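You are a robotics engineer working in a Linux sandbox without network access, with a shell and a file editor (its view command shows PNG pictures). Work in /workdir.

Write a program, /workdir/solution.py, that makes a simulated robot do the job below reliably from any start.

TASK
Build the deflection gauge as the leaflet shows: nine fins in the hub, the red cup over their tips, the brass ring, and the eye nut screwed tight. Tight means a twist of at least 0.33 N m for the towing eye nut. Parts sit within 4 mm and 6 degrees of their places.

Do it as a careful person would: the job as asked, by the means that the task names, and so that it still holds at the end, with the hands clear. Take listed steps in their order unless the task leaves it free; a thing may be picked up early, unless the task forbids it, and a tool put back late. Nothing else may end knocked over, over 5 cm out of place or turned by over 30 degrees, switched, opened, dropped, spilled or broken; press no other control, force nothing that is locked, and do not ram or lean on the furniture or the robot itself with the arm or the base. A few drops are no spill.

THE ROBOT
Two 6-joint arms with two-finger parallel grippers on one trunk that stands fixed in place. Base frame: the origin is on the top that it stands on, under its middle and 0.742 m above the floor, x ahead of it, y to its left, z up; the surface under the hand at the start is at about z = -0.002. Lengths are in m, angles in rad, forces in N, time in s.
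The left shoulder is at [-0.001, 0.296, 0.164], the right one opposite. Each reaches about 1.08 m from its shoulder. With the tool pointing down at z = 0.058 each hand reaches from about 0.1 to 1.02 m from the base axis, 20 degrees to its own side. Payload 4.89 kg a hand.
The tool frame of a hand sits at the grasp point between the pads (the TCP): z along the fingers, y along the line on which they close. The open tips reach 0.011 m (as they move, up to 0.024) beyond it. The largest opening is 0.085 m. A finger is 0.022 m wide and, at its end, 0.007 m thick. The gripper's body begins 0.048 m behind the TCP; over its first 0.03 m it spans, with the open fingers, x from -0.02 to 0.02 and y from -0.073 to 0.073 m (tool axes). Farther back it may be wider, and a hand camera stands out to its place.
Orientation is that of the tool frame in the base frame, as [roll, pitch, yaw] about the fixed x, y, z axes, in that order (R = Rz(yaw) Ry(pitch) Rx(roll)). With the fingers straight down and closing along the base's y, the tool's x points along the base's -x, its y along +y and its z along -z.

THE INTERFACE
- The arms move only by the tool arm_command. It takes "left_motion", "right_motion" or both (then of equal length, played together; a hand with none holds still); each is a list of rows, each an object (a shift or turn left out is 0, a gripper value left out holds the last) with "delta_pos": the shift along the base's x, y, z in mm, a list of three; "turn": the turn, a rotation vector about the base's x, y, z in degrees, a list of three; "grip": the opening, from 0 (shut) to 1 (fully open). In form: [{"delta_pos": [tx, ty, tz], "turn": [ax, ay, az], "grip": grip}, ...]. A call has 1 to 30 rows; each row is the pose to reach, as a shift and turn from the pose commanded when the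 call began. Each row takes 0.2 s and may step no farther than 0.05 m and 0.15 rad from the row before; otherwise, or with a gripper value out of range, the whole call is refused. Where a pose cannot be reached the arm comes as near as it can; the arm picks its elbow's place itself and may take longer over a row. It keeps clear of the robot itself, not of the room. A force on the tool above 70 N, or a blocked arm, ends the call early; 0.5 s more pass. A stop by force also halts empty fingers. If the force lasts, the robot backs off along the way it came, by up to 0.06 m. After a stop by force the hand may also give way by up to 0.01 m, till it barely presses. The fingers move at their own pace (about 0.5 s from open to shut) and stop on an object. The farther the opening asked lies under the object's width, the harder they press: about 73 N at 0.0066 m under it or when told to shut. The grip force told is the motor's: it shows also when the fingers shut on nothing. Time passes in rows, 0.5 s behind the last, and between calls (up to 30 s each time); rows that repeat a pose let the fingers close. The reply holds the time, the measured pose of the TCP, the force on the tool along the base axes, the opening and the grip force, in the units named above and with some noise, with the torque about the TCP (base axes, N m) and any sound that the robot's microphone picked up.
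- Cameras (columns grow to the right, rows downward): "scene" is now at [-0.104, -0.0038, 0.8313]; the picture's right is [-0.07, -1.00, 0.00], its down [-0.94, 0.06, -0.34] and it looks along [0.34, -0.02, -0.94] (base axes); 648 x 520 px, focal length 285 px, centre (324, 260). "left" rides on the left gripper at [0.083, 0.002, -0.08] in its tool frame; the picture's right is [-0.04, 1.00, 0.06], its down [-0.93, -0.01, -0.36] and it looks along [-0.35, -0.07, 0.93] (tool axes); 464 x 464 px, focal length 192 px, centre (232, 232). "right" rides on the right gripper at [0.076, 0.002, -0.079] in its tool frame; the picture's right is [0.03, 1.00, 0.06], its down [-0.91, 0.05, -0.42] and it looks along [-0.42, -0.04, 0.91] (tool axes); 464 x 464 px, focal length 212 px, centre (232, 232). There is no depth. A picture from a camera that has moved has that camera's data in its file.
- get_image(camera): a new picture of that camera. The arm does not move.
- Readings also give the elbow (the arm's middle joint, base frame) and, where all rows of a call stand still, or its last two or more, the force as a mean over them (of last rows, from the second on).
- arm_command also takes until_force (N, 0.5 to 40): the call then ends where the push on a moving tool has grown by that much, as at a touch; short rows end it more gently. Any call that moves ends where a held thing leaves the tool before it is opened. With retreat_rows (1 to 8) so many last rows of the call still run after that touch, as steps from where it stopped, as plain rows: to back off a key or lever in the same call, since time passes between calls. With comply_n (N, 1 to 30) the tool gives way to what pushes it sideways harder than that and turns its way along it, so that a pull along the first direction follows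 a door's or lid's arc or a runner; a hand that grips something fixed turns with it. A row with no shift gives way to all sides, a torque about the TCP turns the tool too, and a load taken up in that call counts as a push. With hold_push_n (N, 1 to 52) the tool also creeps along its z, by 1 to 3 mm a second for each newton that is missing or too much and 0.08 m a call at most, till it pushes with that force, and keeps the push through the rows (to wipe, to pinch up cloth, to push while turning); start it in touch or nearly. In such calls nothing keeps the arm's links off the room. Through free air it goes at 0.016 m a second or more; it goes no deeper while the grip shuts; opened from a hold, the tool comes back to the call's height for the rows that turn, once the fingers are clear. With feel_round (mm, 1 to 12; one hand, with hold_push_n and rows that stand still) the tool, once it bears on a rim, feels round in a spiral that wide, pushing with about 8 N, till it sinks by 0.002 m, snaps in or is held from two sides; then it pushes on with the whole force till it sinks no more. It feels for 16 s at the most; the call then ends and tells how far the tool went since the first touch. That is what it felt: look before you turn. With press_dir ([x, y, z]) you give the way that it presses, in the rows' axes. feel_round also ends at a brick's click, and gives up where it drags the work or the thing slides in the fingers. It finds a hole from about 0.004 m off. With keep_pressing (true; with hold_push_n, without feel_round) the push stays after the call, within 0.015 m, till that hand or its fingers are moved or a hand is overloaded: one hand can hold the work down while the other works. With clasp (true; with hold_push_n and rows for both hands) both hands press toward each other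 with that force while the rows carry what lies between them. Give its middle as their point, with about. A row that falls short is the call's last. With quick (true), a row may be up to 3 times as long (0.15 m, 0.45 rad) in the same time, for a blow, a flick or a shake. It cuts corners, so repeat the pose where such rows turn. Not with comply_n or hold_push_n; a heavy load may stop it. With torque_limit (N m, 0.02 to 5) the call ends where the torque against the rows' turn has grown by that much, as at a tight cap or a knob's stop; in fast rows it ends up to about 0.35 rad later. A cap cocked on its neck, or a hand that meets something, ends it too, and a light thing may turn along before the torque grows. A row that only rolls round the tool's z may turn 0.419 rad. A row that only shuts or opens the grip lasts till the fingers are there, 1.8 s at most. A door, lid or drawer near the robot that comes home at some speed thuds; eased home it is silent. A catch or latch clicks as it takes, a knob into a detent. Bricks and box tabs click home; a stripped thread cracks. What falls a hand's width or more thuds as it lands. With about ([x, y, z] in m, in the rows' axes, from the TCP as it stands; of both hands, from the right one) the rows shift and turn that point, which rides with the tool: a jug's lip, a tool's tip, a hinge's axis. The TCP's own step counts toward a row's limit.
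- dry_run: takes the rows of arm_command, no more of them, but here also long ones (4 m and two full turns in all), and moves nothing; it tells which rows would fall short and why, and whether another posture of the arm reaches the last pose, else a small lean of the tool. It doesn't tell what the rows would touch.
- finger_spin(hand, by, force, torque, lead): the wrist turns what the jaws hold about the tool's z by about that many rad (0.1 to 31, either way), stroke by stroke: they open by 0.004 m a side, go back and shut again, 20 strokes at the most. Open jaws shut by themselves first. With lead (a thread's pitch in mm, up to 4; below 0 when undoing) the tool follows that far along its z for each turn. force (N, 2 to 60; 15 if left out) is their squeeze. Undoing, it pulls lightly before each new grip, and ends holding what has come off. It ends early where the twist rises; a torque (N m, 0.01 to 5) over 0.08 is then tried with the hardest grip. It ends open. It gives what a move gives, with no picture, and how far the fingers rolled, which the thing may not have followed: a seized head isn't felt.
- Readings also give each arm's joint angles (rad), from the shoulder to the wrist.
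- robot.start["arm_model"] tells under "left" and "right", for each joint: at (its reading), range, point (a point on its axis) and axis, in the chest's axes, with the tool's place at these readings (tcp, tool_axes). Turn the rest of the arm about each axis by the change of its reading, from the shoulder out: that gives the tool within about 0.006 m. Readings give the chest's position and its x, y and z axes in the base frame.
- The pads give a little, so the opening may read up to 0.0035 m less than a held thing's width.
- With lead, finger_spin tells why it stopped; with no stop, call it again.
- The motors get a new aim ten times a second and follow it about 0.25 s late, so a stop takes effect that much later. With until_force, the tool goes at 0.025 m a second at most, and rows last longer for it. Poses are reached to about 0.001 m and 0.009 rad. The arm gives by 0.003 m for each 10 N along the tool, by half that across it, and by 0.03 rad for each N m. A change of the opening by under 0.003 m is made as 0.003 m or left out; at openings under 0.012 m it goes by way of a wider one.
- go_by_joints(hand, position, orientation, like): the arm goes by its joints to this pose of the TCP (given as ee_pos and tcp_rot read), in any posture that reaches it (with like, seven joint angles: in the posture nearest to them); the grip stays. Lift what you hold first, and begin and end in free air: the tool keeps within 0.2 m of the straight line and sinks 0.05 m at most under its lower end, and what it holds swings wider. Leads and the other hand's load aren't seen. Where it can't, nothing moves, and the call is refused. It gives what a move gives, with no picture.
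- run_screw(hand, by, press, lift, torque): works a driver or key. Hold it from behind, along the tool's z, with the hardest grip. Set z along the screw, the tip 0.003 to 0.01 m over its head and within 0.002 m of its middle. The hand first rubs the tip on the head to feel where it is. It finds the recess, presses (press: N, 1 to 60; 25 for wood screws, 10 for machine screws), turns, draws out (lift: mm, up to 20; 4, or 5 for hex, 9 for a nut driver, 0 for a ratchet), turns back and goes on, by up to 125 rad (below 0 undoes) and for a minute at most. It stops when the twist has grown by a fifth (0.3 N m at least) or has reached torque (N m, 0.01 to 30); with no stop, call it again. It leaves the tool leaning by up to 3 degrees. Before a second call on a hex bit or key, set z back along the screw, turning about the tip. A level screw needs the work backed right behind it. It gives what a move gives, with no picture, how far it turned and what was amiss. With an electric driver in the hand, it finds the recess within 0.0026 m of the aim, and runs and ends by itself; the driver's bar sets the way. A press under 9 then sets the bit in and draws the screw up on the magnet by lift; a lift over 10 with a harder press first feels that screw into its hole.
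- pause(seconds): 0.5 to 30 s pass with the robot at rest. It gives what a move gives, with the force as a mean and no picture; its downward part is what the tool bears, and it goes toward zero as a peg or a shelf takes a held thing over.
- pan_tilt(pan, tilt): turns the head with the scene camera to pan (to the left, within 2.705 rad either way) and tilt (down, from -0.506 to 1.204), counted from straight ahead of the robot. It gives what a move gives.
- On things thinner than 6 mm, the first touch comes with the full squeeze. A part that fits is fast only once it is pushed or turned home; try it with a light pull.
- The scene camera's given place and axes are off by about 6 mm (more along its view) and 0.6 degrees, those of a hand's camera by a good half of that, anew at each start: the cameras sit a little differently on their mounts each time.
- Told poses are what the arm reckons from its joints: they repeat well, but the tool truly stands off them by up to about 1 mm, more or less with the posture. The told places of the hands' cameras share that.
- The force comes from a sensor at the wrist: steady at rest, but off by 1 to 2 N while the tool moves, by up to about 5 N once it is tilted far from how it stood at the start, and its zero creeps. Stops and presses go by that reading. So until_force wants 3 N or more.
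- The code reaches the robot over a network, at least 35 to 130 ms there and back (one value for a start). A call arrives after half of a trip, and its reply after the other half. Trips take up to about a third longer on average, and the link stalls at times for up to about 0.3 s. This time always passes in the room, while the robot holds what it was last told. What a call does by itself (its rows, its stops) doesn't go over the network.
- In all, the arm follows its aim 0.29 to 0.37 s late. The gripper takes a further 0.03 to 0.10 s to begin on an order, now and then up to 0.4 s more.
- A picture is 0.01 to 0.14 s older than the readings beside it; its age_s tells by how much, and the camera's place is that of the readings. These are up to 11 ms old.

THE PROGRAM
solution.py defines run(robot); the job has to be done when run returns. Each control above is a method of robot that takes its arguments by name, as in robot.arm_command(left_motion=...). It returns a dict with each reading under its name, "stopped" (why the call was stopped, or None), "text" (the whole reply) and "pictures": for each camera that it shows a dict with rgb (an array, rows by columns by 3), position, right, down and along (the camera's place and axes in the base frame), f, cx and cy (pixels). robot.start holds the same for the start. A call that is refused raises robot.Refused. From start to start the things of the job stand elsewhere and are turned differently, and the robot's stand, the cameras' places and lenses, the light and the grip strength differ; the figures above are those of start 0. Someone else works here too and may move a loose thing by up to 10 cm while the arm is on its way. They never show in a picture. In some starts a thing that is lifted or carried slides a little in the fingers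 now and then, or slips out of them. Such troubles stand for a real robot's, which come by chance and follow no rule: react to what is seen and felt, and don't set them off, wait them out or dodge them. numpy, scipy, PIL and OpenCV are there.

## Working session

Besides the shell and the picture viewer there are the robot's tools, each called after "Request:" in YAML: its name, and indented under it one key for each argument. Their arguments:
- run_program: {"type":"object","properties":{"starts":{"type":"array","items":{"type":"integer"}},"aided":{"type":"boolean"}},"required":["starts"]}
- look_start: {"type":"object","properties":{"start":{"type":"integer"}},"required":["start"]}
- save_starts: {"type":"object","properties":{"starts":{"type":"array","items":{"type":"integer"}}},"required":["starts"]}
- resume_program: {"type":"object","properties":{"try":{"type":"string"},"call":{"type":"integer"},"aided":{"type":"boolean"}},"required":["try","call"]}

Start 0 reads:
time_s: 0.0
left_ee_pos: [0.5603, 0.0247, 0.3452]
left_tcp_rot: [-3.142, 0.0, -3.141]
left_contact_force: [0.0, 0.0, 0.0]
left_moment: [0.0, 0.0, 0.0]
left_width: 0.0851
left_grasp_force: 0.0
left_joint angles: [0.457, 0.316, 0.0, 1.206, 1.522, 1.571, 0.457]
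left_elbow: [0.1752, 0.3561, 0.5681]
right_ee_pos: [0.5478, -0.5493, 0.312]
right_tcp_rot: [-3.141, 0.0, -3.141]
right_contact_force: [0.0, 0.0, 0.0]
right_moment: [0.0, 0.0, 0.0]
right_width: 0.0851
right_grasp_force: 0.1
right_joint angles: [-0.529, -0.009, 0.0, 1.67, 1.66, 1.571, -0.527]
right_elbow: [0.0599, -0.4119, 0.589]
chest position: [-0.0, -0.0002, 0.1639]
chest axes: [[1.0, 0.0002, 0.0], [-0.0002, 1.0, 0.0], [0.0, 0.0, 1.0]]
head pan, tilt: [-0.068, 1.223]
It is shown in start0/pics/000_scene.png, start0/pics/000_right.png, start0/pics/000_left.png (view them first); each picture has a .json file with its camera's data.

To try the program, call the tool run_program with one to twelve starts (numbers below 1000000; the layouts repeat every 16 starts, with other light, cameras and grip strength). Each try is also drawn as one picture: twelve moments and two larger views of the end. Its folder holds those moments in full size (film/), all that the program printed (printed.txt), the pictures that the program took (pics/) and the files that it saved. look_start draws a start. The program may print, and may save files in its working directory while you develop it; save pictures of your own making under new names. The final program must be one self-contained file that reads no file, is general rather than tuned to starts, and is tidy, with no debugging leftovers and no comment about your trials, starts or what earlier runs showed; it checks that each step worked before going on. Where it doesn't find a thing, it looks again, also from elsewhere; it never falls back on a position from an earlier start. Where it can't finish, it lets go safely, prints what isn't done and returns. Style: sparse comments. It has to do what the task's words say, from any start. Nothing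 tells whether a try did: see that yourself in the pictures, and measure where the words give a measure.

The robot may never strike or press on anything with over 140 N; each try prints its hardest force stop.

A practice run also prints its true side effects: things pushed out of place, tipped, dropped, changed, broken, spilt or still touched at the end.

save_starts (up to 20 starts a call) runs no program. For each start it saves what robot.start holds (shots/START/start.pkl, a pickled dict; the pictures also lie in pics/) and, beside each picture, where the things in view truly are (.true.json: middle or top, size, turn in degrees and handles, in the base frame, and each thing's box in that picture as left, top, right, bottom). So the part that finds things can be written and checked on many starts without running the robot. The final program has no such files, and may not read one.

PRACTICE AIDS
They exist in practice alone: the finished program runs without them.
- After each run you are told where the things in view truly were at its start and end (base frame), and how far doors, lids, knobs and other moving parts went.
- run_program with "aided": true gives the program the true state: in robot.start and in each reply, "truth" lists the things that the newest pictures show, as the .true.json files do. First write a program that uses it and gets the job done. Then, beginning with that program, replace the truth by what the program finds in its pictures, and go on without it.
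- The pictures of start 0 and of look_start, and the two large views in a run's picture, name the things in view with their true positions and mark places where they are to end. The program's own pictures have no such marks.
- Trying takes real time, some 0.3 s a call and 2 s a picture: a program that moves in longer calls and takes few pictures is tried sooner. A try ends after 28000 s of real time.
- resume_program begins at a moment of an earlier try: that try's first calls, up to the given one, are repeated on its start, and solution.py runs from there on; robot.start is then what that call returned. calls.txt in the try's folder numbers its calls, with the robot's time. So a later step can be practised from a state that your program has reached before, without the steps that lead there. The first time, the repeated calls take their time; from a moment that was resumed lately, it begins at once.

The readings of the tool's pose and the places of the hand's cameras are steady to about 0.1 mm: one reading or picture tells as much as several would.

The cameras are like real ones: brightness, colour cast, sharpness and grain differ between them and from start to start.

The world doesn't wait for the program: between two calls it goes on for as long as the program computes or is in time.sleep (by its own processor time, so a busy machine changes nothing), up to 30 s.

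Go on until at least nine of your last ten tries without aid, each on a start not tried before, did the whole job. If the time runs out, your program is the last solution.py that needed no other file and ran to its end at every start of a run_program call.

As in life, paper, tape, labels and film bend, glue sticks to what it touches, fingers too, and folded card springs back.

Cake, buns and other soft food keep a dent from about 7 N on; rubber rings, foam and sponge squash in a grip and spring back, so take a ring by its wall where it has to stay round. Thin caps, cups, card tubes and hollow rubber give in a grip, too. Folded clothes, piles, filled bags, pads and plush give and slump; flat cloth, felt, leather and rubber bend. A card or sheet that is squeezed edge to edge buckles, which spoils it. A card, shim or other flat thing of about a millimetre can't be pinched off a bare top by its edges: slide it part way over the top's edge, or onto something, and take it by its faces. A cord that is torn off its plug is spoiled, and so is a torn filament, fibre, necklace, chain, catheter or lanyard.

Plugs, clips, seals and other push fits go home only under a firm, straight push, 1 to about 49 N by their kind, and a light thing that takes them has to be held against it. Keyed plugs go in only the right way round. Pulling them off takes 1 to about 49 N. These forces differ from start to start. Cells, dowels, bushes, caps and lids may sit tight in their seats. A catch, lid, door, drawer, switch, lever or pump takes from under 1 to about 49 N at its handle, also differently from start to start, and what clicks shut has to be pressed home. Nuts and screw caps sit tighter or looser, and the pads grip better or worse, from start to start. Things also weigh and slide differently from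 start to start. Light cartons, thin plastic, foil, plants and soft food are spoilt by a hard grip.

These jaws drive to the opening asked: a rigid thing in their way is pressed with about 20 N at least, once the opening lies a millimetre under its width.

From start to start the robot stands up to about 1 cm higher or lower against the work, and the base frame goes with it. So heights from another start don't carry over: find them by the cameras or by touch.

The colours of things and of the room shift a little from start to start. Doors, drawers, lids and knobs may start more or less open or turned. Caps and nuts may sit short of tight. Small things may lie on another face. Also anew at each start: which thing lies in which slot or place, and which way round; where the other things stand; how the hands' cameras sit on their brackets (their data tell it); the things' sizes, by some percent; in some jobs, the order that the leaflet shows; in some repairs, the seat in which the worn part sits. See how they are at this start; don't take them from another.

```bash
cd /workdir; ls -laR . | head -50; cat start0/pics/*.json; nproc; free -g; python3 -c "import cv2, scipy, numpy; print(cv2.__version__, scipy.__version__, numpy.__version__)"
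```

```text
.:
total 16
drwxr-xr-x  4 agent agent 4096 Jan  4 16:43 .
drwxr-xr-x 22 root  root  4096 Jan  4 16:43 ..
drwxr-xr-x  2 agent agent 4096 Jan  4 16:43 pics
drwxr-xr-x  3 agent agent 4096 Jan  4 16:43 start0

./pics:
total 8
drwxr-xr-x 2 agent agent 4096 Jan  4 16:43 .
drwxr-xr-x 4 agent agent 4096 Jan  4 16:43 ..

./start0:
total 12
drwxr-xr-x 3 agent agent 4096 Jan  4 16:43 .
drwxr-xr-x 4 agent agent 4096 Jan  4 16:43 ..
drwxr-xr-x 2 agent agent 4096 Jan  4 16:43 pics

./start0/pics:
total 1224
drwxr-xr-x 2 agent agent   4096 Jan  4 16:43 .
drwxr-xr-x 3 agent agent   4096 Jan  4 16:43 ..
-rw-r--r-- 1 agent agent    200 Jan  1  1970 000_left.json
-rw-r--r-- 1 agent agent 343563 Jan  1  1970 000_left.png
-rw-r--r-- 1 agent agent    200 Jan  1  1970 000_right.json
-rw-r--r-- 1 agent agent 287366 Jan  1  1970 000_right.png
-rw-r--r-- 1 agent agent    198 Jan  1  1970 000_scene.json
-rw-r--r-- 1 agent agent 595996 Jan  1  1970 000_scene.png
{"position": [0.4774, 0.0272, 0.4255], "right": [0.0348, 0.9977, -0.0584], "down": [0.9339, -0.0117, 0.3572], "along": [0.3557, -0.0669, -0.9322], "f": 191.5, "cx": 232.0, "cy": 232.0, "age_s": 0.046}{"position": [0.4721, -0.548, 0.3929], "right": [-0.0276, 0.9981, -0.0552], "down": [0.9052, 0.0484, 0.4222], "along": [0.4241, -0.0384, -0.9048], "f": 211.8, "cx": 232.0, "cy": 232.0, "age_s": 0.032}{"position": [-0.104, -0.0038, 0.8313], "right": [-0.0679, -0.9977, 0.0], "down": [-0.9383, 0.0638, -0.34], "along": [0.3392, -0.0231, -0.9404], "f": 285.0, "cx": 324.0, "cy": 260.0, "age_s": 0.037}2
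               total        used        free      shared  buff/cache   available
Mem:               3           0           3           0           0           3
Swap:              0           0           0
4.12.0 1.16.1 2.3.5
```

View /workdir/start0/pics/000_scene.png

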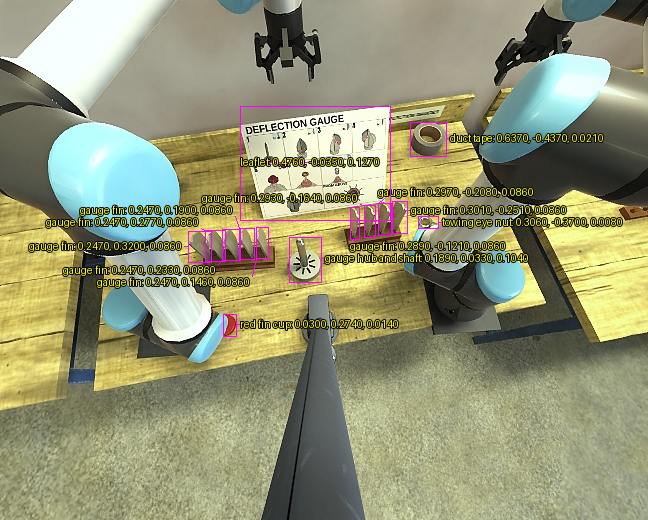

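View /workdir/start0/pics/000_right.png

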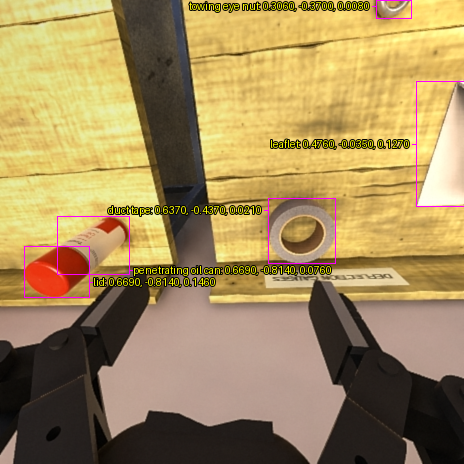

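View /workdir/start0/pics/000_left.png

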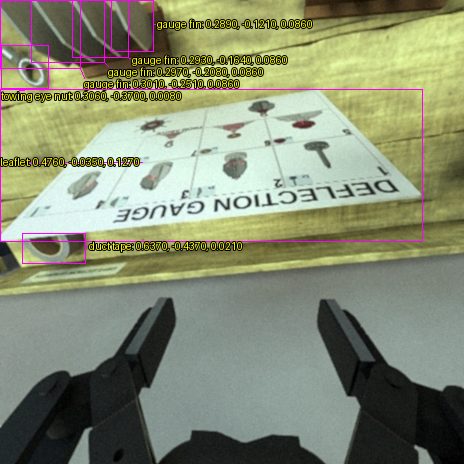

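Request:
save_starts:
  starts: [0,1,2,3,4,5,6,7,8,9,10,11,12,13,14,15]

```text
shots/0: start.pkl, pics/000_scene.true.json, pics/000_right.true.json, pics/000_left.true.json
shots/1: start.pkl, pics/000_scene.true.json, pics/000_right.true.json, pics/000_left.true.json
start 2: the simulator could not run this start; take another
shots/3: start.pkl, pics/000_scene.true.json, pics/000_right.true.json, pics/000_left.true.json
shots/4: start.pkl, pics/000_scene.true.json, pics/000_right.true.json, pics/000_left.true.json
shots/5: start.pkl, pics/000_scene.true.json, pics/000_right.true.json, pics/000_left.true.json
shots/6: start.pkl, pics/000_scene.true.json, pics/000_right.true.json, pics/000_left.true.json
shots/7: start.pkl, pics/000_scene.true.json, pics/000_right.true.json, pics/000_left.true.json
shots/8: start.pkl, pics/000_scene.true.json, pics/000_right.true.json, pics/000_left.true.json
shots/9: start.pkl, pics/000_scene.true.json, pics/000_right.true.json, pics/000_left.true.json
shots/10: start.pkl, 
shots/11: start.pkl, 
start 12: the simulator could not run this start; take another
shots/13: start.pkl, pics/000_scene.true.json, pics/000_right.true.json, pics/000_left.true.json
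shots/14: start.pkl, pics/000_scene.true.json, pics/000_right.true.json, pics/000_left.true.json
shots/15: start.pkl, 
```

Request:
look_start:
  start: 1

```text
time_s: 0.0
left_ee_pos: [0.4705, 0.0652, 0.3903]
left_tcp_rot: [3.141, 0.0, -3.141]
left_contact_force: [0.0, 0.0, 0.0]
left_moment: [0.0, 0.0, 0.0]
left_width: 0.0852
left_grasp_force: 0.1
left_joint angles: [0.464, 0.086, 0.0, 1.37, 1.456, 1.571, 0.463]
left_elbow: [0.089, 0.3981, 0.5869]
right_ee_pos: [0.513, -0.2823, 0.2714]
right_tcp_rot: [-3.142, 0.0, 3.141]
right_contact_force: [0.0, 0.0, 0.0]
right_moment: [0.0, 0.0, 0.0]
right_width: 0.0852
right_grasp_force: 0.0
right_joint angles: [0.009, -0.072, 0.0, 1.833, 1.761, 1.571, 0.009]
right_elbow: [0.029, -0.413, 0.5881]
chest position: [-0.0, -0.0, 0.1639]
chest axes: [[1.0, 0.0, 0.0], [0.0, 1.0, 0.0], [0.0, 0.0, 1.0]]
head pan, tilt: [0.145, 1.133]
pictures: runs/002_start1/pics/000_scene.png, runs/002_start1/pics/000_right.png, runs/002_start1/pics/000_left.png
```

```bash
cd /workdir; ls -R shots | head -60; cat shots/0/pics/*.true.json; python3 -c "
import pickle
d=pickle.load(open('shots/0/start.pkl','rb'))
for k,v in d.items():
    if k!='pictures': print(k,':',v)
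for k,v in d['pictures'].items(): print(k,{a:(b if a!='rgb' else b.shape) for a,b in v.items()})
"
```

```text
shots:
0
1
10
11
13
14
15
3
4
5
6
7
8
9

shots/0:
pics
start.pkl

shots/0/pics:
000_left.json
000_left.png
000_left.true.json
000_right.json
000_right.png
000_right.true.json
000_scene.json
000_scene.png
000_scene.true.json

shots/1:
pics
start.pkl

shots/1/pics:
000_left.json
000_left.png
000_left.true.json
000_right.json
000_right.png
000_right.true.json
000_scene.json
000_scene.png
000_scene.true.json

shots/10:
pics
start.pkl

shots/10/pics:
000_left.json
000_left.png
000_right.json
000_right.png
000_scene.json
000_scene.png

shots/11:
pics
{"time_s": 0.0, "things": [{"name": "gauge hub and shaft", "centre": [0.189, 0.033, 0.104], "size": [0.096, 0.096, 0.213], "yaw": -23.0, "tilt": 0, "foot_top_z": [-0.002, 0.211]}, {"name": "gauge fin", "centre": [0.247, 0.32, 0.086], "size": [0.06, 0.005, 0.16], "yaw": 0.0, "tilt": 0, "foot_top_z": [0.006, 0.166]}, {"name": "gauge fin", "centre": [0.247, 0.277, 0.086], "size": [0.06, 0.005, 0.16], "yaw": 0.0, "tilt": 0, "foot_top_z": [0.006, 0.166]}, {"name": "gauge fin", "centre": [0.247, 0.233, 0.086], "size": [0.06, 0.005, 0.16], "yaw": 0.0, "tilt": 0, "foot_top_z": [0.006, 0.166]}, {"name": "gauge fin", "centre": [0.247, 0.19, 0.086], "size": [0.06, 0.005, 0.16], "yaw": 3.0, "tilt": 0, "foot_top_z": [0.006, 0.166]}, {"name": "gauge fin", "centre": [0.247, 0.146, 0.086], "size": [0.06, 0.005, 0.16], "yaw": 0.0, "tilt": 0, "foot_top_z": [0.006, 0.166]}, {"name": "gauge fin", "centre": [0.289, -0.121, 0.086], "size": [0.06, 0.005, 0.16], "yaw": 5.0, "tilt": 0, "foot_top_z": [0.006, 0.166], "box": [111, 0, 153, 51]}, {"name": "gauge fin", "centre": [0.293, -0.164, 0.086], "size": [0.06, 0.005, 0.16], "yaw": 5.0, "tilt":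 0, "foot_top_z": [0.006, 0.166], "box": [72, 0, 128, 57]}, {"name": "gauge fin", "centre": [0.297, -0.208, 0.086], "size": [0.06, 0.005, 0.16], "yaw": 5.0, "tilt": 0, "foot_top_z": [0.006, 0.166], "box": [31, 0, 104, 62]}, {"name": "gauge fin", "centre": [0.301, -0.251, 0.086], "size": [0.06, 0.005, 0.16], "yaw": 5.0, "tilt": 0, "foot_top_z": [0.006, 0.166], "box": [0, 0, 80, 68]}, {"name": "red fin cup", "centre": [0.03, 0.274, 0.014], "size": [0.061, 0.061, 0.031], "yaw": 112.0, "tilt": 0, "foot_top_z": [-0.002, 0.029]}, {"name": "towing eye nut", "centre": [0.306, -0.37, 0.008], "size": [0.048, 0.029, 0.062], "yaw": 132.0, "tilt": 103, "foot_top_z": [-0.013, 0.029], "box": [1, 45, 48, 88]}, {"name": "leaflet", "centre": [0.476, -0.035, 0.127], "size": [0.408, 0.187, 0.258], "yaw": -85.0, "tilt": 0, "foot_top_z": [-0.002, 0.256], "box": [0, 89, 422, 241]}, {"name": "duct tape", "centre": [0.637, -0.437, 0.021], "size": [0.113, 0.113, 0.047], "yaw": 59.0, "tilt": 180, "foot_top_z": [-0.002, 0.045], "box": [22, 233, 85, 263]}, {"name": "lid", "centre": [0.669, -0.814, 0.146], "size": [0.064, 0.064, 0.044], "yaw": -69.0, "tilt": 0, "foot_top_z": [0.124, 0.168]}, {"name": "penetrating oil can", "centre": [0.669, -0.814, 0.076], "size": [0.064, 0.064, 0.156], "yaw": -69.0, "tilt": 0, "foot_top_z": [-0.002, 0.154]}]}{"time_s": 0.0, "things": [{"name": "gauge hub and shaft", "centre": [0.189, 0.033, 0.104], "size": [0.096, 0.096, 0.213], "yaw": -23.0, "tilt": 0, "foot_top_z": [-0.002, 0.211]}, {"name": "gauge fin", "centre": [0.247, 0.32, 0.086], "size": [0.06, 0.005, 0.16], "yaw": 0.0, "tilt": 0, "foot_top_z": [0.006, 0.166]}, {"name": "gauge fin", "centre": [0.247, 0.277, 0.086], "size": [0.06, 0.005, 0.16], "yaw": 0.0, "tilt": 0, "foot_top_z": [0.006, 0.166]}, {"name": "gauge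 fin", "centre": [0.247, 0.233, 0.086], "size": [0.06, 0.005, 0.16], "yaw": 0.0, "tilt": 0, "foot_top_z": [0.006, 0.166]}, {"name": "gauge fin", "centre": [0.247, 0.19, 0.086], "size": [0.06, 0.005, 0.16], "yaw": 3.0, "tilt": 0, "foot_top_z": [0.006, 0.166]}, {"name": "gauge fin", "centre": [0.247, 0.146, 0.086], "size": [0.06, 0.005, 0.16], "yaw": 0.0, "tilt": 0, "foot_top_z": [0.006, 0.166]}, {"name": "gauge fin", "centre": [0.289, -0.121, 0.086], "size": [0.06, 0.005, 0.16], "yaw": 5.0, "tilt": 0, "foot_top_z": [0.006, 0.166]}, {"name": "gauge fin", "centre": [0.293, -0.164, 0.086], "size": [0.06, 0.005, 0.16], "yaw": 5.0, "tilt": 0, "foot_top_z": [0.006, 0.166]}, {"name": "gauge fin", "centre": [0.297, -0.208, 0.086], "size": [0.06, 0.005, 0.16], "yaw": 5.0, "tilt": 0, "foot_top_z": [0.006, 0.166]}, {"name": "gauge fin", "centre": [0.301, -0.251, 0.086], "size": [0.06, 0.005, 0.16], "yaw": 5.0, "tilt": 0, "foot_top_z": [0.006, 0.166]}, {"name": "red fin cup", "centre": [0.03, 0.274, 0.014], "size": [0.061, 0.061, 0.031], "yaw": 112.0, "tilt": 0, "foot_top_z": [-0.002, 0.029]}, {"name": "towing eye nut", "centre": [0.306, -0.37, 0.008], "size": [0.048, 0.029, 0.062], "yaw": 132.0, "tilt": 103, "foot_top_z": [-0.013, 0.029], "box": [376, 0, 411, 18]}, {"name": "leaflet", "centre": [0.476, -0.035, 0.127], "size": [0.408, 0.187, 0.258], "yaw": -85.0, "tilt": 0, "foot_top_z": [-0.002, 0.256], "box": [416, 81, 464, 206]}, {"name": "duct tape", "centre": [0.637, -0.437, 0.021], "size": [0.113, 0.113, 0.047], "yaw": 59.0, "tilt": 180, "foot_top_z": [-0.002, 0.045], "box": [268, 198, 335, 263]}, {"name": "lid", "centre": [0.669, -0.814, 0.146], "size": [0.064, 0.064, 0.044], "yaw": -69.0, "tilt": 0, "foot_top_z": [0.124, 0.168], "box": [24, 246, 89, 297]}, {"name": "penetrating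 oil can", "centre": [0.669, -0.814, 0.076], "size": [0.064, 0.064, 0.156], "yaw": -69.0, "tilt": 0, "foot_top_z": [-0.002, 0.154], "box": [57, 216, 129, 274]}]}{"time_s": 0.0, "things": [{"name": "gauge hub and shaft", "centre": [0.189, 0.033, 0.104], "size": [0.096, 0.096, 0.213], "yaw": -23.0, "tilt": 0, "foot_top_z": [-0.002, 0.211], "box": [289, 237, 321, 282]}, {"name": "gauge fin", "centre": [0.247, 0.32, 0.086], "size": [0.06, 0.005, 0.16], "yaw": 0.0, "tilt": 0, "foot_top_z": [0.006, 0.166], "box": [188, 231, 211, 262]}, {"name": "gauge fin", "centre": [0.247, 0.277, 0.086], "size": [0.06, 0.005, 0.16], "yaw": 0.0, "tilt": 0, "foot_top_z": [0.006, 0.166], "box": [205, 230, 225, 261]}, {"name": "gauge fin", "centre": [0.247, 0.233, 0.086], "size": [0.06, 0.005, 0.16], "yaw": 0.0, "tilt": 0, "foot_top_z": [0.006, 0.166], "box": [222, 229, 240, 260]}, {"name": "gauge fin", "centre": [0.247, 0.19, 0.086], "size": [0.06, 0.005, 0.16], "yaw": 3.0, "tilt": 0, "foot_top_z": [0.006, 0.166], "box": [239, 228, 254, 259]}, {"name": "gauge fin", "centre": [0.247, 0.146, 0.086], "size": [0.06, 0.005, 0.16], "yaw": 0.0, "tilt": 0, "foot_top_z": [0.006, 0.166], "box": [256, 227, 268, 258]}, {"name": "gauge fin", "centre": [0.289, -0.121, 0.086], "size": [0.06, 0.005, 0.16], "yaw": 5.0, "tilt": 0, "foot_top_z": [0.006, 0.166], "box": [350, 207, 359, 239]}, {"name": "gauge fin", "centre": [0.293, -0.164, 0.086], "size": [0.06, 0.005, 0.16], "yaw": 5.0, "tilt": 0, "foot_top_z": [0.006, 0.166], "box": [364, 205, 375, 237]}, {"name": "gauge fin", "centre": [0.297, -0.208, 0.086], "size": [0.06, 0.005, 0.16], "yaw": 5.0, "tilt": 0, "foot_top_z": [0.006, 0.166], "box": [378, 203, 391, 235]}, {"name": "gauge fin", "centre": [0.301, -0.251, 0.086], "size": [0.06, 0.005, 0.16], "yaw": 5.0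, "tilt": 0, "foot_top_z": [0.006, 0.166], "box": [392, 201, 407, 233]}, {"name": "red fin cup", "centre": [0.03, 0.274, 0.014], "size": [0.061, 0.061, 0.031], "yaw": 112.0, "tilt": 0, "foot_top_z": [-0.002, 0.029], "box": [223, 314, 236, 336]}, {"name": "towing eye nut", "centre": [0.306, -0.37, 0.008], "size": [0.048, 0.029, 0.062], "yaw": 132.0, "tilt": 103, "foot_top_z": [-0.013, 0.029], "box": [418, 216, 438, 228]}, {"name": "leaflet", "centre": [0.476, -0.035, 0.127], "size": [0.408, 0.187, 0.258], "yaw": -85.0, "tilt": 0, "foot_top_z": [-0.002, 0.256], "box": [240, 106, 390, 220]}, {"name": "duct tape", "centre": [0.637, -0.437, 0.021], "size": [0.113, 0.113, 0.047], "yaw": 59.0, "tilt": 180, "foot_top_z": [-0.002, 0.045], "box": [410, 122, 446, 156]}, {"name": "lid", "centre": [0.669, -0.814, 0.146], "size": [0.064, 0.064, 0.044], "yaw": -69.0, "tilt": 0, "foot_top_z": [0.124, 0.168]}, {"name": "penetrating oil can", "centre": [0.669, -0.814, 0.076], "size": [0.064, 0.064, 0.156], "yaw": -69.0, "tilt": 0, "foot_top_z": [-0.002, 0.154]}]}stopped : None
text : time_s: 0.0
left_ee_pos: [0.5603, 0.0247, 0.3452]
left_tcp_rot: [-3.142, 0.0, -3.141]
left_contact_force: [0.0, 0.0, 0.0]
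left_moment: [0.0, 0.0, 0.0]
left_width: 0.0851
left_grasp_force: 0.0
left_joint angles: [0.457, 0.316, 0.0, 1.206, 1.522, 1.571, 0.457]
left_elbow: [0.1752, 0.3561, 0.5681]
right_ee_pos: [0.5478, -0.5493, 0.312]
right_tcp_rot: [-3.141, 0.0, -3.141]
right_contact_force: [0.0, 0.0, 0.0]
right_moment: [0.0, 0.0, 0.0]
right_width: 0.0851
right_grasp_force: 0.1
right_joint angles: [-0.529, -0.009, 0.0, 1.67, 1.66, 1.571, -0.527]
right_elbow: [0.0599, -0.4119, 0.589]
chest position: [-0.0, -0.0002, 0.1639]
chest axes: [[1.0, 0.0002, 0.0], [-0.0002, 1.0, 0.0], [0.0, 0.0, 1.0]]
head pan, tilt: [-0.068, 1.223]
time_s : 0.0
left_ee_pos : [0.5603, 0.0247, 0.3452]
left_tcp_rot : [-3.142, 0.0, -3.141]
left_contact_force : [0.0, 0.0, 0.0]
left_moment : [0.0, 0.0, 0.0]
left_width : 0.0851
left_grasp_force : 0.0
left_joint angles : [0.457, 0.316, 0.0, 1.206, 1.522, 1.571, 0.457]
left_elbow : [0.1752, 0.3561, 0.5681]
right_ee_pos : [0.5478, -0.5493, 0.312]
right_tcp_rot : [-3.141, 0.0, -3.141]
right_contact_force : [0.0, 0.0, 0.0]
right_moment : [0.0, 0.0, 0.0]
right_width : 0.0851
right_grasp_force : 0.1
right_joint angles : [-0.529, -0.009, 0.0, 1.67, 1.66, 1.571, -0.527]
right_elbow : [0.0599, -0.4119, 0.589]
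chest position : [-0.0, -0.0002, 0.1639]
chest axes : [[1.0, 0.0002, 0.0], [-0.0002, 1.0, 0.0], [0.0, 0.0, 1.0]]
head pan, tilt : [-0.068, 1.223]
arm_model : {'left': {'at': [0.45675, 0.3159, 0.0, 1.20567, 1.52105, 1.57027, 0.45693], 'range': [[-2.96706, 2.96706], [-1.65806, 1.95477], [0.0, 0.0], [0.03491, 2.86234], [-1.15192, 4.76475], [-2.96706, 2.96706], [-3.05433, 3.05433]], 'point': [[0.06, 0.42, 0.0], [-0.0009, 0.2961, 0.0], [-0.0009, 0.2961, 0.0], [0.1754, 0.3555, 0.404], [0.5268, 0.1828, 0.4233], [0.4708, 0.0688, 0.4233], [0.5604, 0.0247, 0.3233]], 'axis': [[0.0, 0.0, -1.0], [0.4411, 0.8975, 0.0], [0.0, 0.0, 0.0], [0.4411, 0.8975, 0.0], [-0.4411, -0.8975, 0.0], [0.8975, -0.4411, -0.0004], [0.0006, 0.0003, 1.0]], 'slides': [False, False, False, False, False, False, False], 'tcp': [0.5603, 0.0246, 0.1812], 'tool_axes': [[-1.0, -0.0002, 0.0006], [-0.0002, 1.0, -0.0003], [-0.0006, -0.0003, -1.0]]}, 'right': {'at': [-0.52866, -0.00925, 0.0, 1.66958, 1.66033, 1.57027, -0.52779], 'range': [[-2.96706, 2.96706], [-1.65806, 1.95477], [0.0, 0.0], [0.03491, 2.86234], [-1.15192, 4.76475], [-2.96706, 2.96706], [-3.05433, 3.05433]], 'point': [[0.06, -0.42, 0.0], [0.1296, -0.3008, 0.0], [0.1296, -0.3008, 0.0], [0.0601, -0.412, 0.425], [0.3973, -0.6089, 0.39], [0.4613, -0.4992, 0.39], [0.5477, -0.5496, 0.29]], 'axis': [[0.0, 0.0, 1.0], [0.5043, 0.8635, 0.0], [0.0, 0.0, 0.0], [0.5043, 0.8635, 0.0], [-0.5043, -0.8635, 0.0], [-0.8635, 0.5043, -0.0001], [0.0003, 0.0005, -1.0]], 'slides': [False, False, False, False, False, False, False], 'tcp': [0.5477, -0.5495, 0.1479], 'tool_axes': [[-1.0, 0.0007, -0.0003], [0.0007, 1.0, 0.0005], [0.0003, 0.0005, -1.0]]}}
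scene {'position': array([-0.104 , -0.0038,  0.8313]), 'right': array([-0.0679, -0.9977,  0.    ]), 'down': array([-0.9383,  0.0638, -0.34  ]), 'along': array([ 0.3392, -0.0231, -0.9404]), 'f': 285.0, 'cx': 324.0, 'cy': 260.0, 'age_s': 0.037, 'rgb': (520, 648, 3)}
right {'position': array([ 0.4721, -0.548 ,  0.3929]), 'right': array([-0.0276,  0.9981, -0.0552]), 'down': array([0.9052, 0.0484, 0.4222]), 'along': array([ 0.4241, -0.0384, -0.9048]), 'f': 211.8, 'cx': 232.0, 'cy': 232.0, 'age_s': 0.032, 'rgb': (464, 464, 3)}
left {'position': array([0.4774, 0.0272, 0.4255]), 'right': array([ 0.0348,  0.9977, -0.0584]), 'down': array([ 0.9339, -0.0117,  0.3572]), 'along': array([ 0.3557, -0.0669, -0.9322]), 'f': 191.5, 'cx': 232.0, 'cy': 232.0, 'age_s': 0.046, 'rgb': (464, 464, 3)}
```

View /workdir/runs/002_start1/pics/000_scene.png

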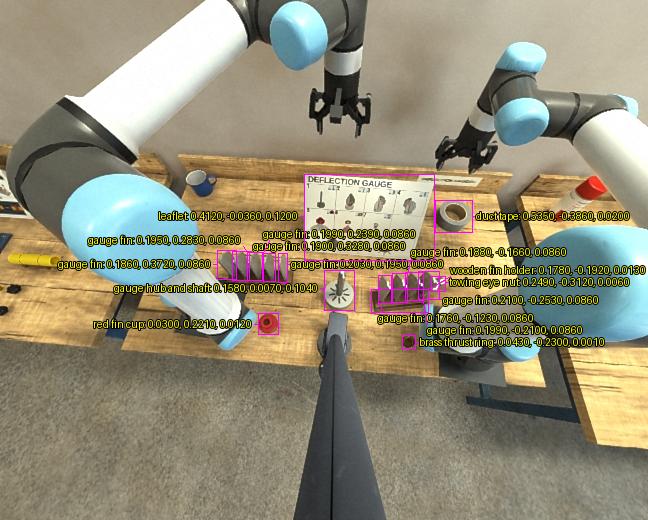

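```bash
cd /workdir; mkdir -p dev; cat > dev/tab.py <<'E'
import json,glob,pickle,os
for s in sorted(os.listdir('shots'),key=int):
    d=pickle.load(open(f'shots/{s}/start.pkl','rb'))
    print('== start',s,d['left_ee_pos'],d['right_ee_pos'],d['head pan, tilt'],[ (k,v['f'],v['rgb'].shape[:2]) for k,v in d['pictures'].items()], d['pictures']['scene']['position'])
    f=f'shots/{s}/pics/000_scene.true.json'
    if not os.path.exists(f): continue
    for t in json.load(open(f))['things']:
        print('  ',t['name'],t['centre'],t['size'],t['yaw'],t['tilt'],t['foot_top_z'],{k:v for k,v in t.items() if k not in('name','centre','size','yaw','tilt','foot_top_z','box')})
E
python3 dev/tab.py | head -120
python3 -c "
from PIL import Image
im=Image.open('shots/0/pics/000_scene.png').crop((170,90,470,350)).resize((1500,1300),Image.LANCZOS); im.save('dev/a.png')
import os
ss=sorted(os.listdir('shots'),key=int)
W=Image.new('RGB',(4*480,4*330))
for i,s in enumerate(ss):
    W.paste(Image.open(f'shots/{s}/pics/000_scene.png').crop((84,80,564,410)),(i%4*480,i//4*330))
W.save('dev/b.png')
"
```

```text
== start 0 [0.5603, 0.0247, 0.3452] [0.5478, -0.5493, 0.312] [-0.068, 1.223] [('scene', 285.0, (520, 648)), ('right', 211.8, (464, 464)), ('left', 191.5, (464, 464))] [-0.104  -0.0038  0.8313]
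   gauge hub and shaft [0.189, 0.033, 0.104] [0.096, 0.096, 0.213] -23.0 0 [-0.002, 0.211] {}
   gauge fin [0.247, 0.32, 0.086] [0.06, 0.005, 0.16] 0.0 0 [0.006, 0.166] {}
   gauge fin [0.247, 0.277, 0.086] [0.06, 0.005, 0.16] 0.0 0 [0.006, 0.166] {}
   gauge fin [0.247, 0.233, 0.086] [0.06, 0.005, 0.16] 0.0 0 [0.006, 0.166] {}
   gauge fin [0.247, 0.19, 0.086] [0.06, 0.005, 0.16] 3.0 0 [0.006, 0.166] {}
   gauge fin [0.247, 0.146, 0.086] [0.06, 0.005, 0.16] 0.0 0 [0.006, 0.166] {}
   gauge fin [0.289, -0.121, 0.086] [0.06, 0.005, 0.16] 5.0 0 [0.006, 0.166] {}
   gauge fin [0.293, -0.164, 0.086] [0.06, 0.005, 0.16] 5.0 0 [0.006, 0.166] {}
   gauge fin [0.297, -0.208, 0.086] [0.06, 0.005, 0.16] 5.0 0 [0.006, 0.166] {}
   gauge fin [0.301, -0.251, 0.086] [0.06, 0.005, 0.16] 5.0 0 [0.006, 0.166] {}
   red fin cup [0.03, 0.274, 0.014] [0.061, 0.061, 0.031] 112.0 0 [-0.002, 0.029] {}
   towing eye nut [0.306, -0.37, 0.008] [0.048, 0.029, 0.062] 132.0 103 [-0.013, 0.029] {}
   leaflet [0.476, -0.035, 0.127] [0.408, 0.187, 0.258] -85.0 0 [-0.002, 0.256] {}
   duct tape [0.637, -0.437, 0.021] [0.113, 0.113, 0.047] 59.0 180 [-0.002, 0.045] {}
   lid [0.669, -0.814, 0.146] [0.064, 0.064, 0.044] -69.0 0 [0.124, 0.168] {}
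   penetrating oil can [0.669, -0.814, 0.076] [0.064, 0.064, 0.156] -69.0 0 [-0.002, 0.154] {}
== start 1 [0.4705, 0.0652, 0.3903] [0.513, -0.2823, 0.2714] [0.145, 1.133] [('scene', 254.3, (520, 648)), ('right', 194.2, (464, 464)), ('left', 218.0, (464, 464))] [-0.0974  0.0091  0.8368]
   gauge hub and shaft [0.158, 0.007, 0.104] [0.098, 0.098, 0.217] 157.0 0 [-0.004, 0.213] {}
   gauge fin [0.186, 0.372, 0.086] [0.062, 0.005, 0.164] 5.0 0 [0.004, 0.168] {}
   gauge fin [0.19, 0.328, 0.086] [0.062, 0.005, 0.164] 5.0 0 [0.004, 0.168] {}
   gauge fin [0.195, 0.283, 0.086] [0.062, 0.005, 0.164] 5.0 0 [0.004, 0.168] {}
   gauge fin [0.199, 0.239, 0.086] [0.062, 0.005, 0.164] 5.0 0 [0.004, 0.168] {}
   gauge fin [0.203, 0.195, 0.086] [0.062, 0.005, 0.164] 5.0 0 [0.004, 0.168] {}
   gauge fin [0.176, -0.123, 0.086] [0.062, 0.005, 0.164] 15.0 0 [0.004, 0.168] {}
   gauge fin [0.188, -0.166, 0.086] [0.062, 0.005, 0.164] 15.0 0 [0.004, 0.168] {}
   gauge fin [0.199, -0.21, 0.086] [0.062, 0.005, 0.164] 15.0 0 [0.004, 0.168] {}
   gauge fin [0.21, -0.253, 0.086] [0.062, 0.005, 0.164] 15.0 0 [0.004, 0.168] {}
   red fin cup [0.03, 0.221, 0.012] [0.063, 0.063, 0.032] -69.0 0 [-0.004, 0.028] {}
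   brass thrust ring [0.043, -0.23, 0.001] [0.038, 0.038, 0.011] 119.0 0 [-0.004, 0.006] {}
   towing eye nut [0.249, -0.312, 0.006] [0.05, 0.03, 0.063] -153.0 103 [-0.015, 0.028] {}
   duct tape [0.535, -0.386, 0.02] [0.117, 0.117, 0.049] -65.0 0 [-0.004, 0.044] {}
   leaflet [0.412, -0.036, 0.12] [0.393, 0.18, 0.249] -87.0 0 [-0.004, 0.244] {}
   wooden fin holder [0.178, -0.192, 0.013] [0.172, 0.074, 0.034] -75.0 0 [-0.004, 0.03] {}Traceback (most recent call last):
  File "/workdir/dev/tab.py", line 4, in <module>
    print('== start',s,d['left_ee_pos'],d['right_ee_pos'],d['head pan, tilt'],[ (k,v['f'],v['rgb'].shape[:2]) for k,v in d['pictures'].items()], d['pictures']['scene']['position'])
                                                          ~^^^^^^^^^^^^^^^^^^
KeyError: 'head pan, tilt'
```

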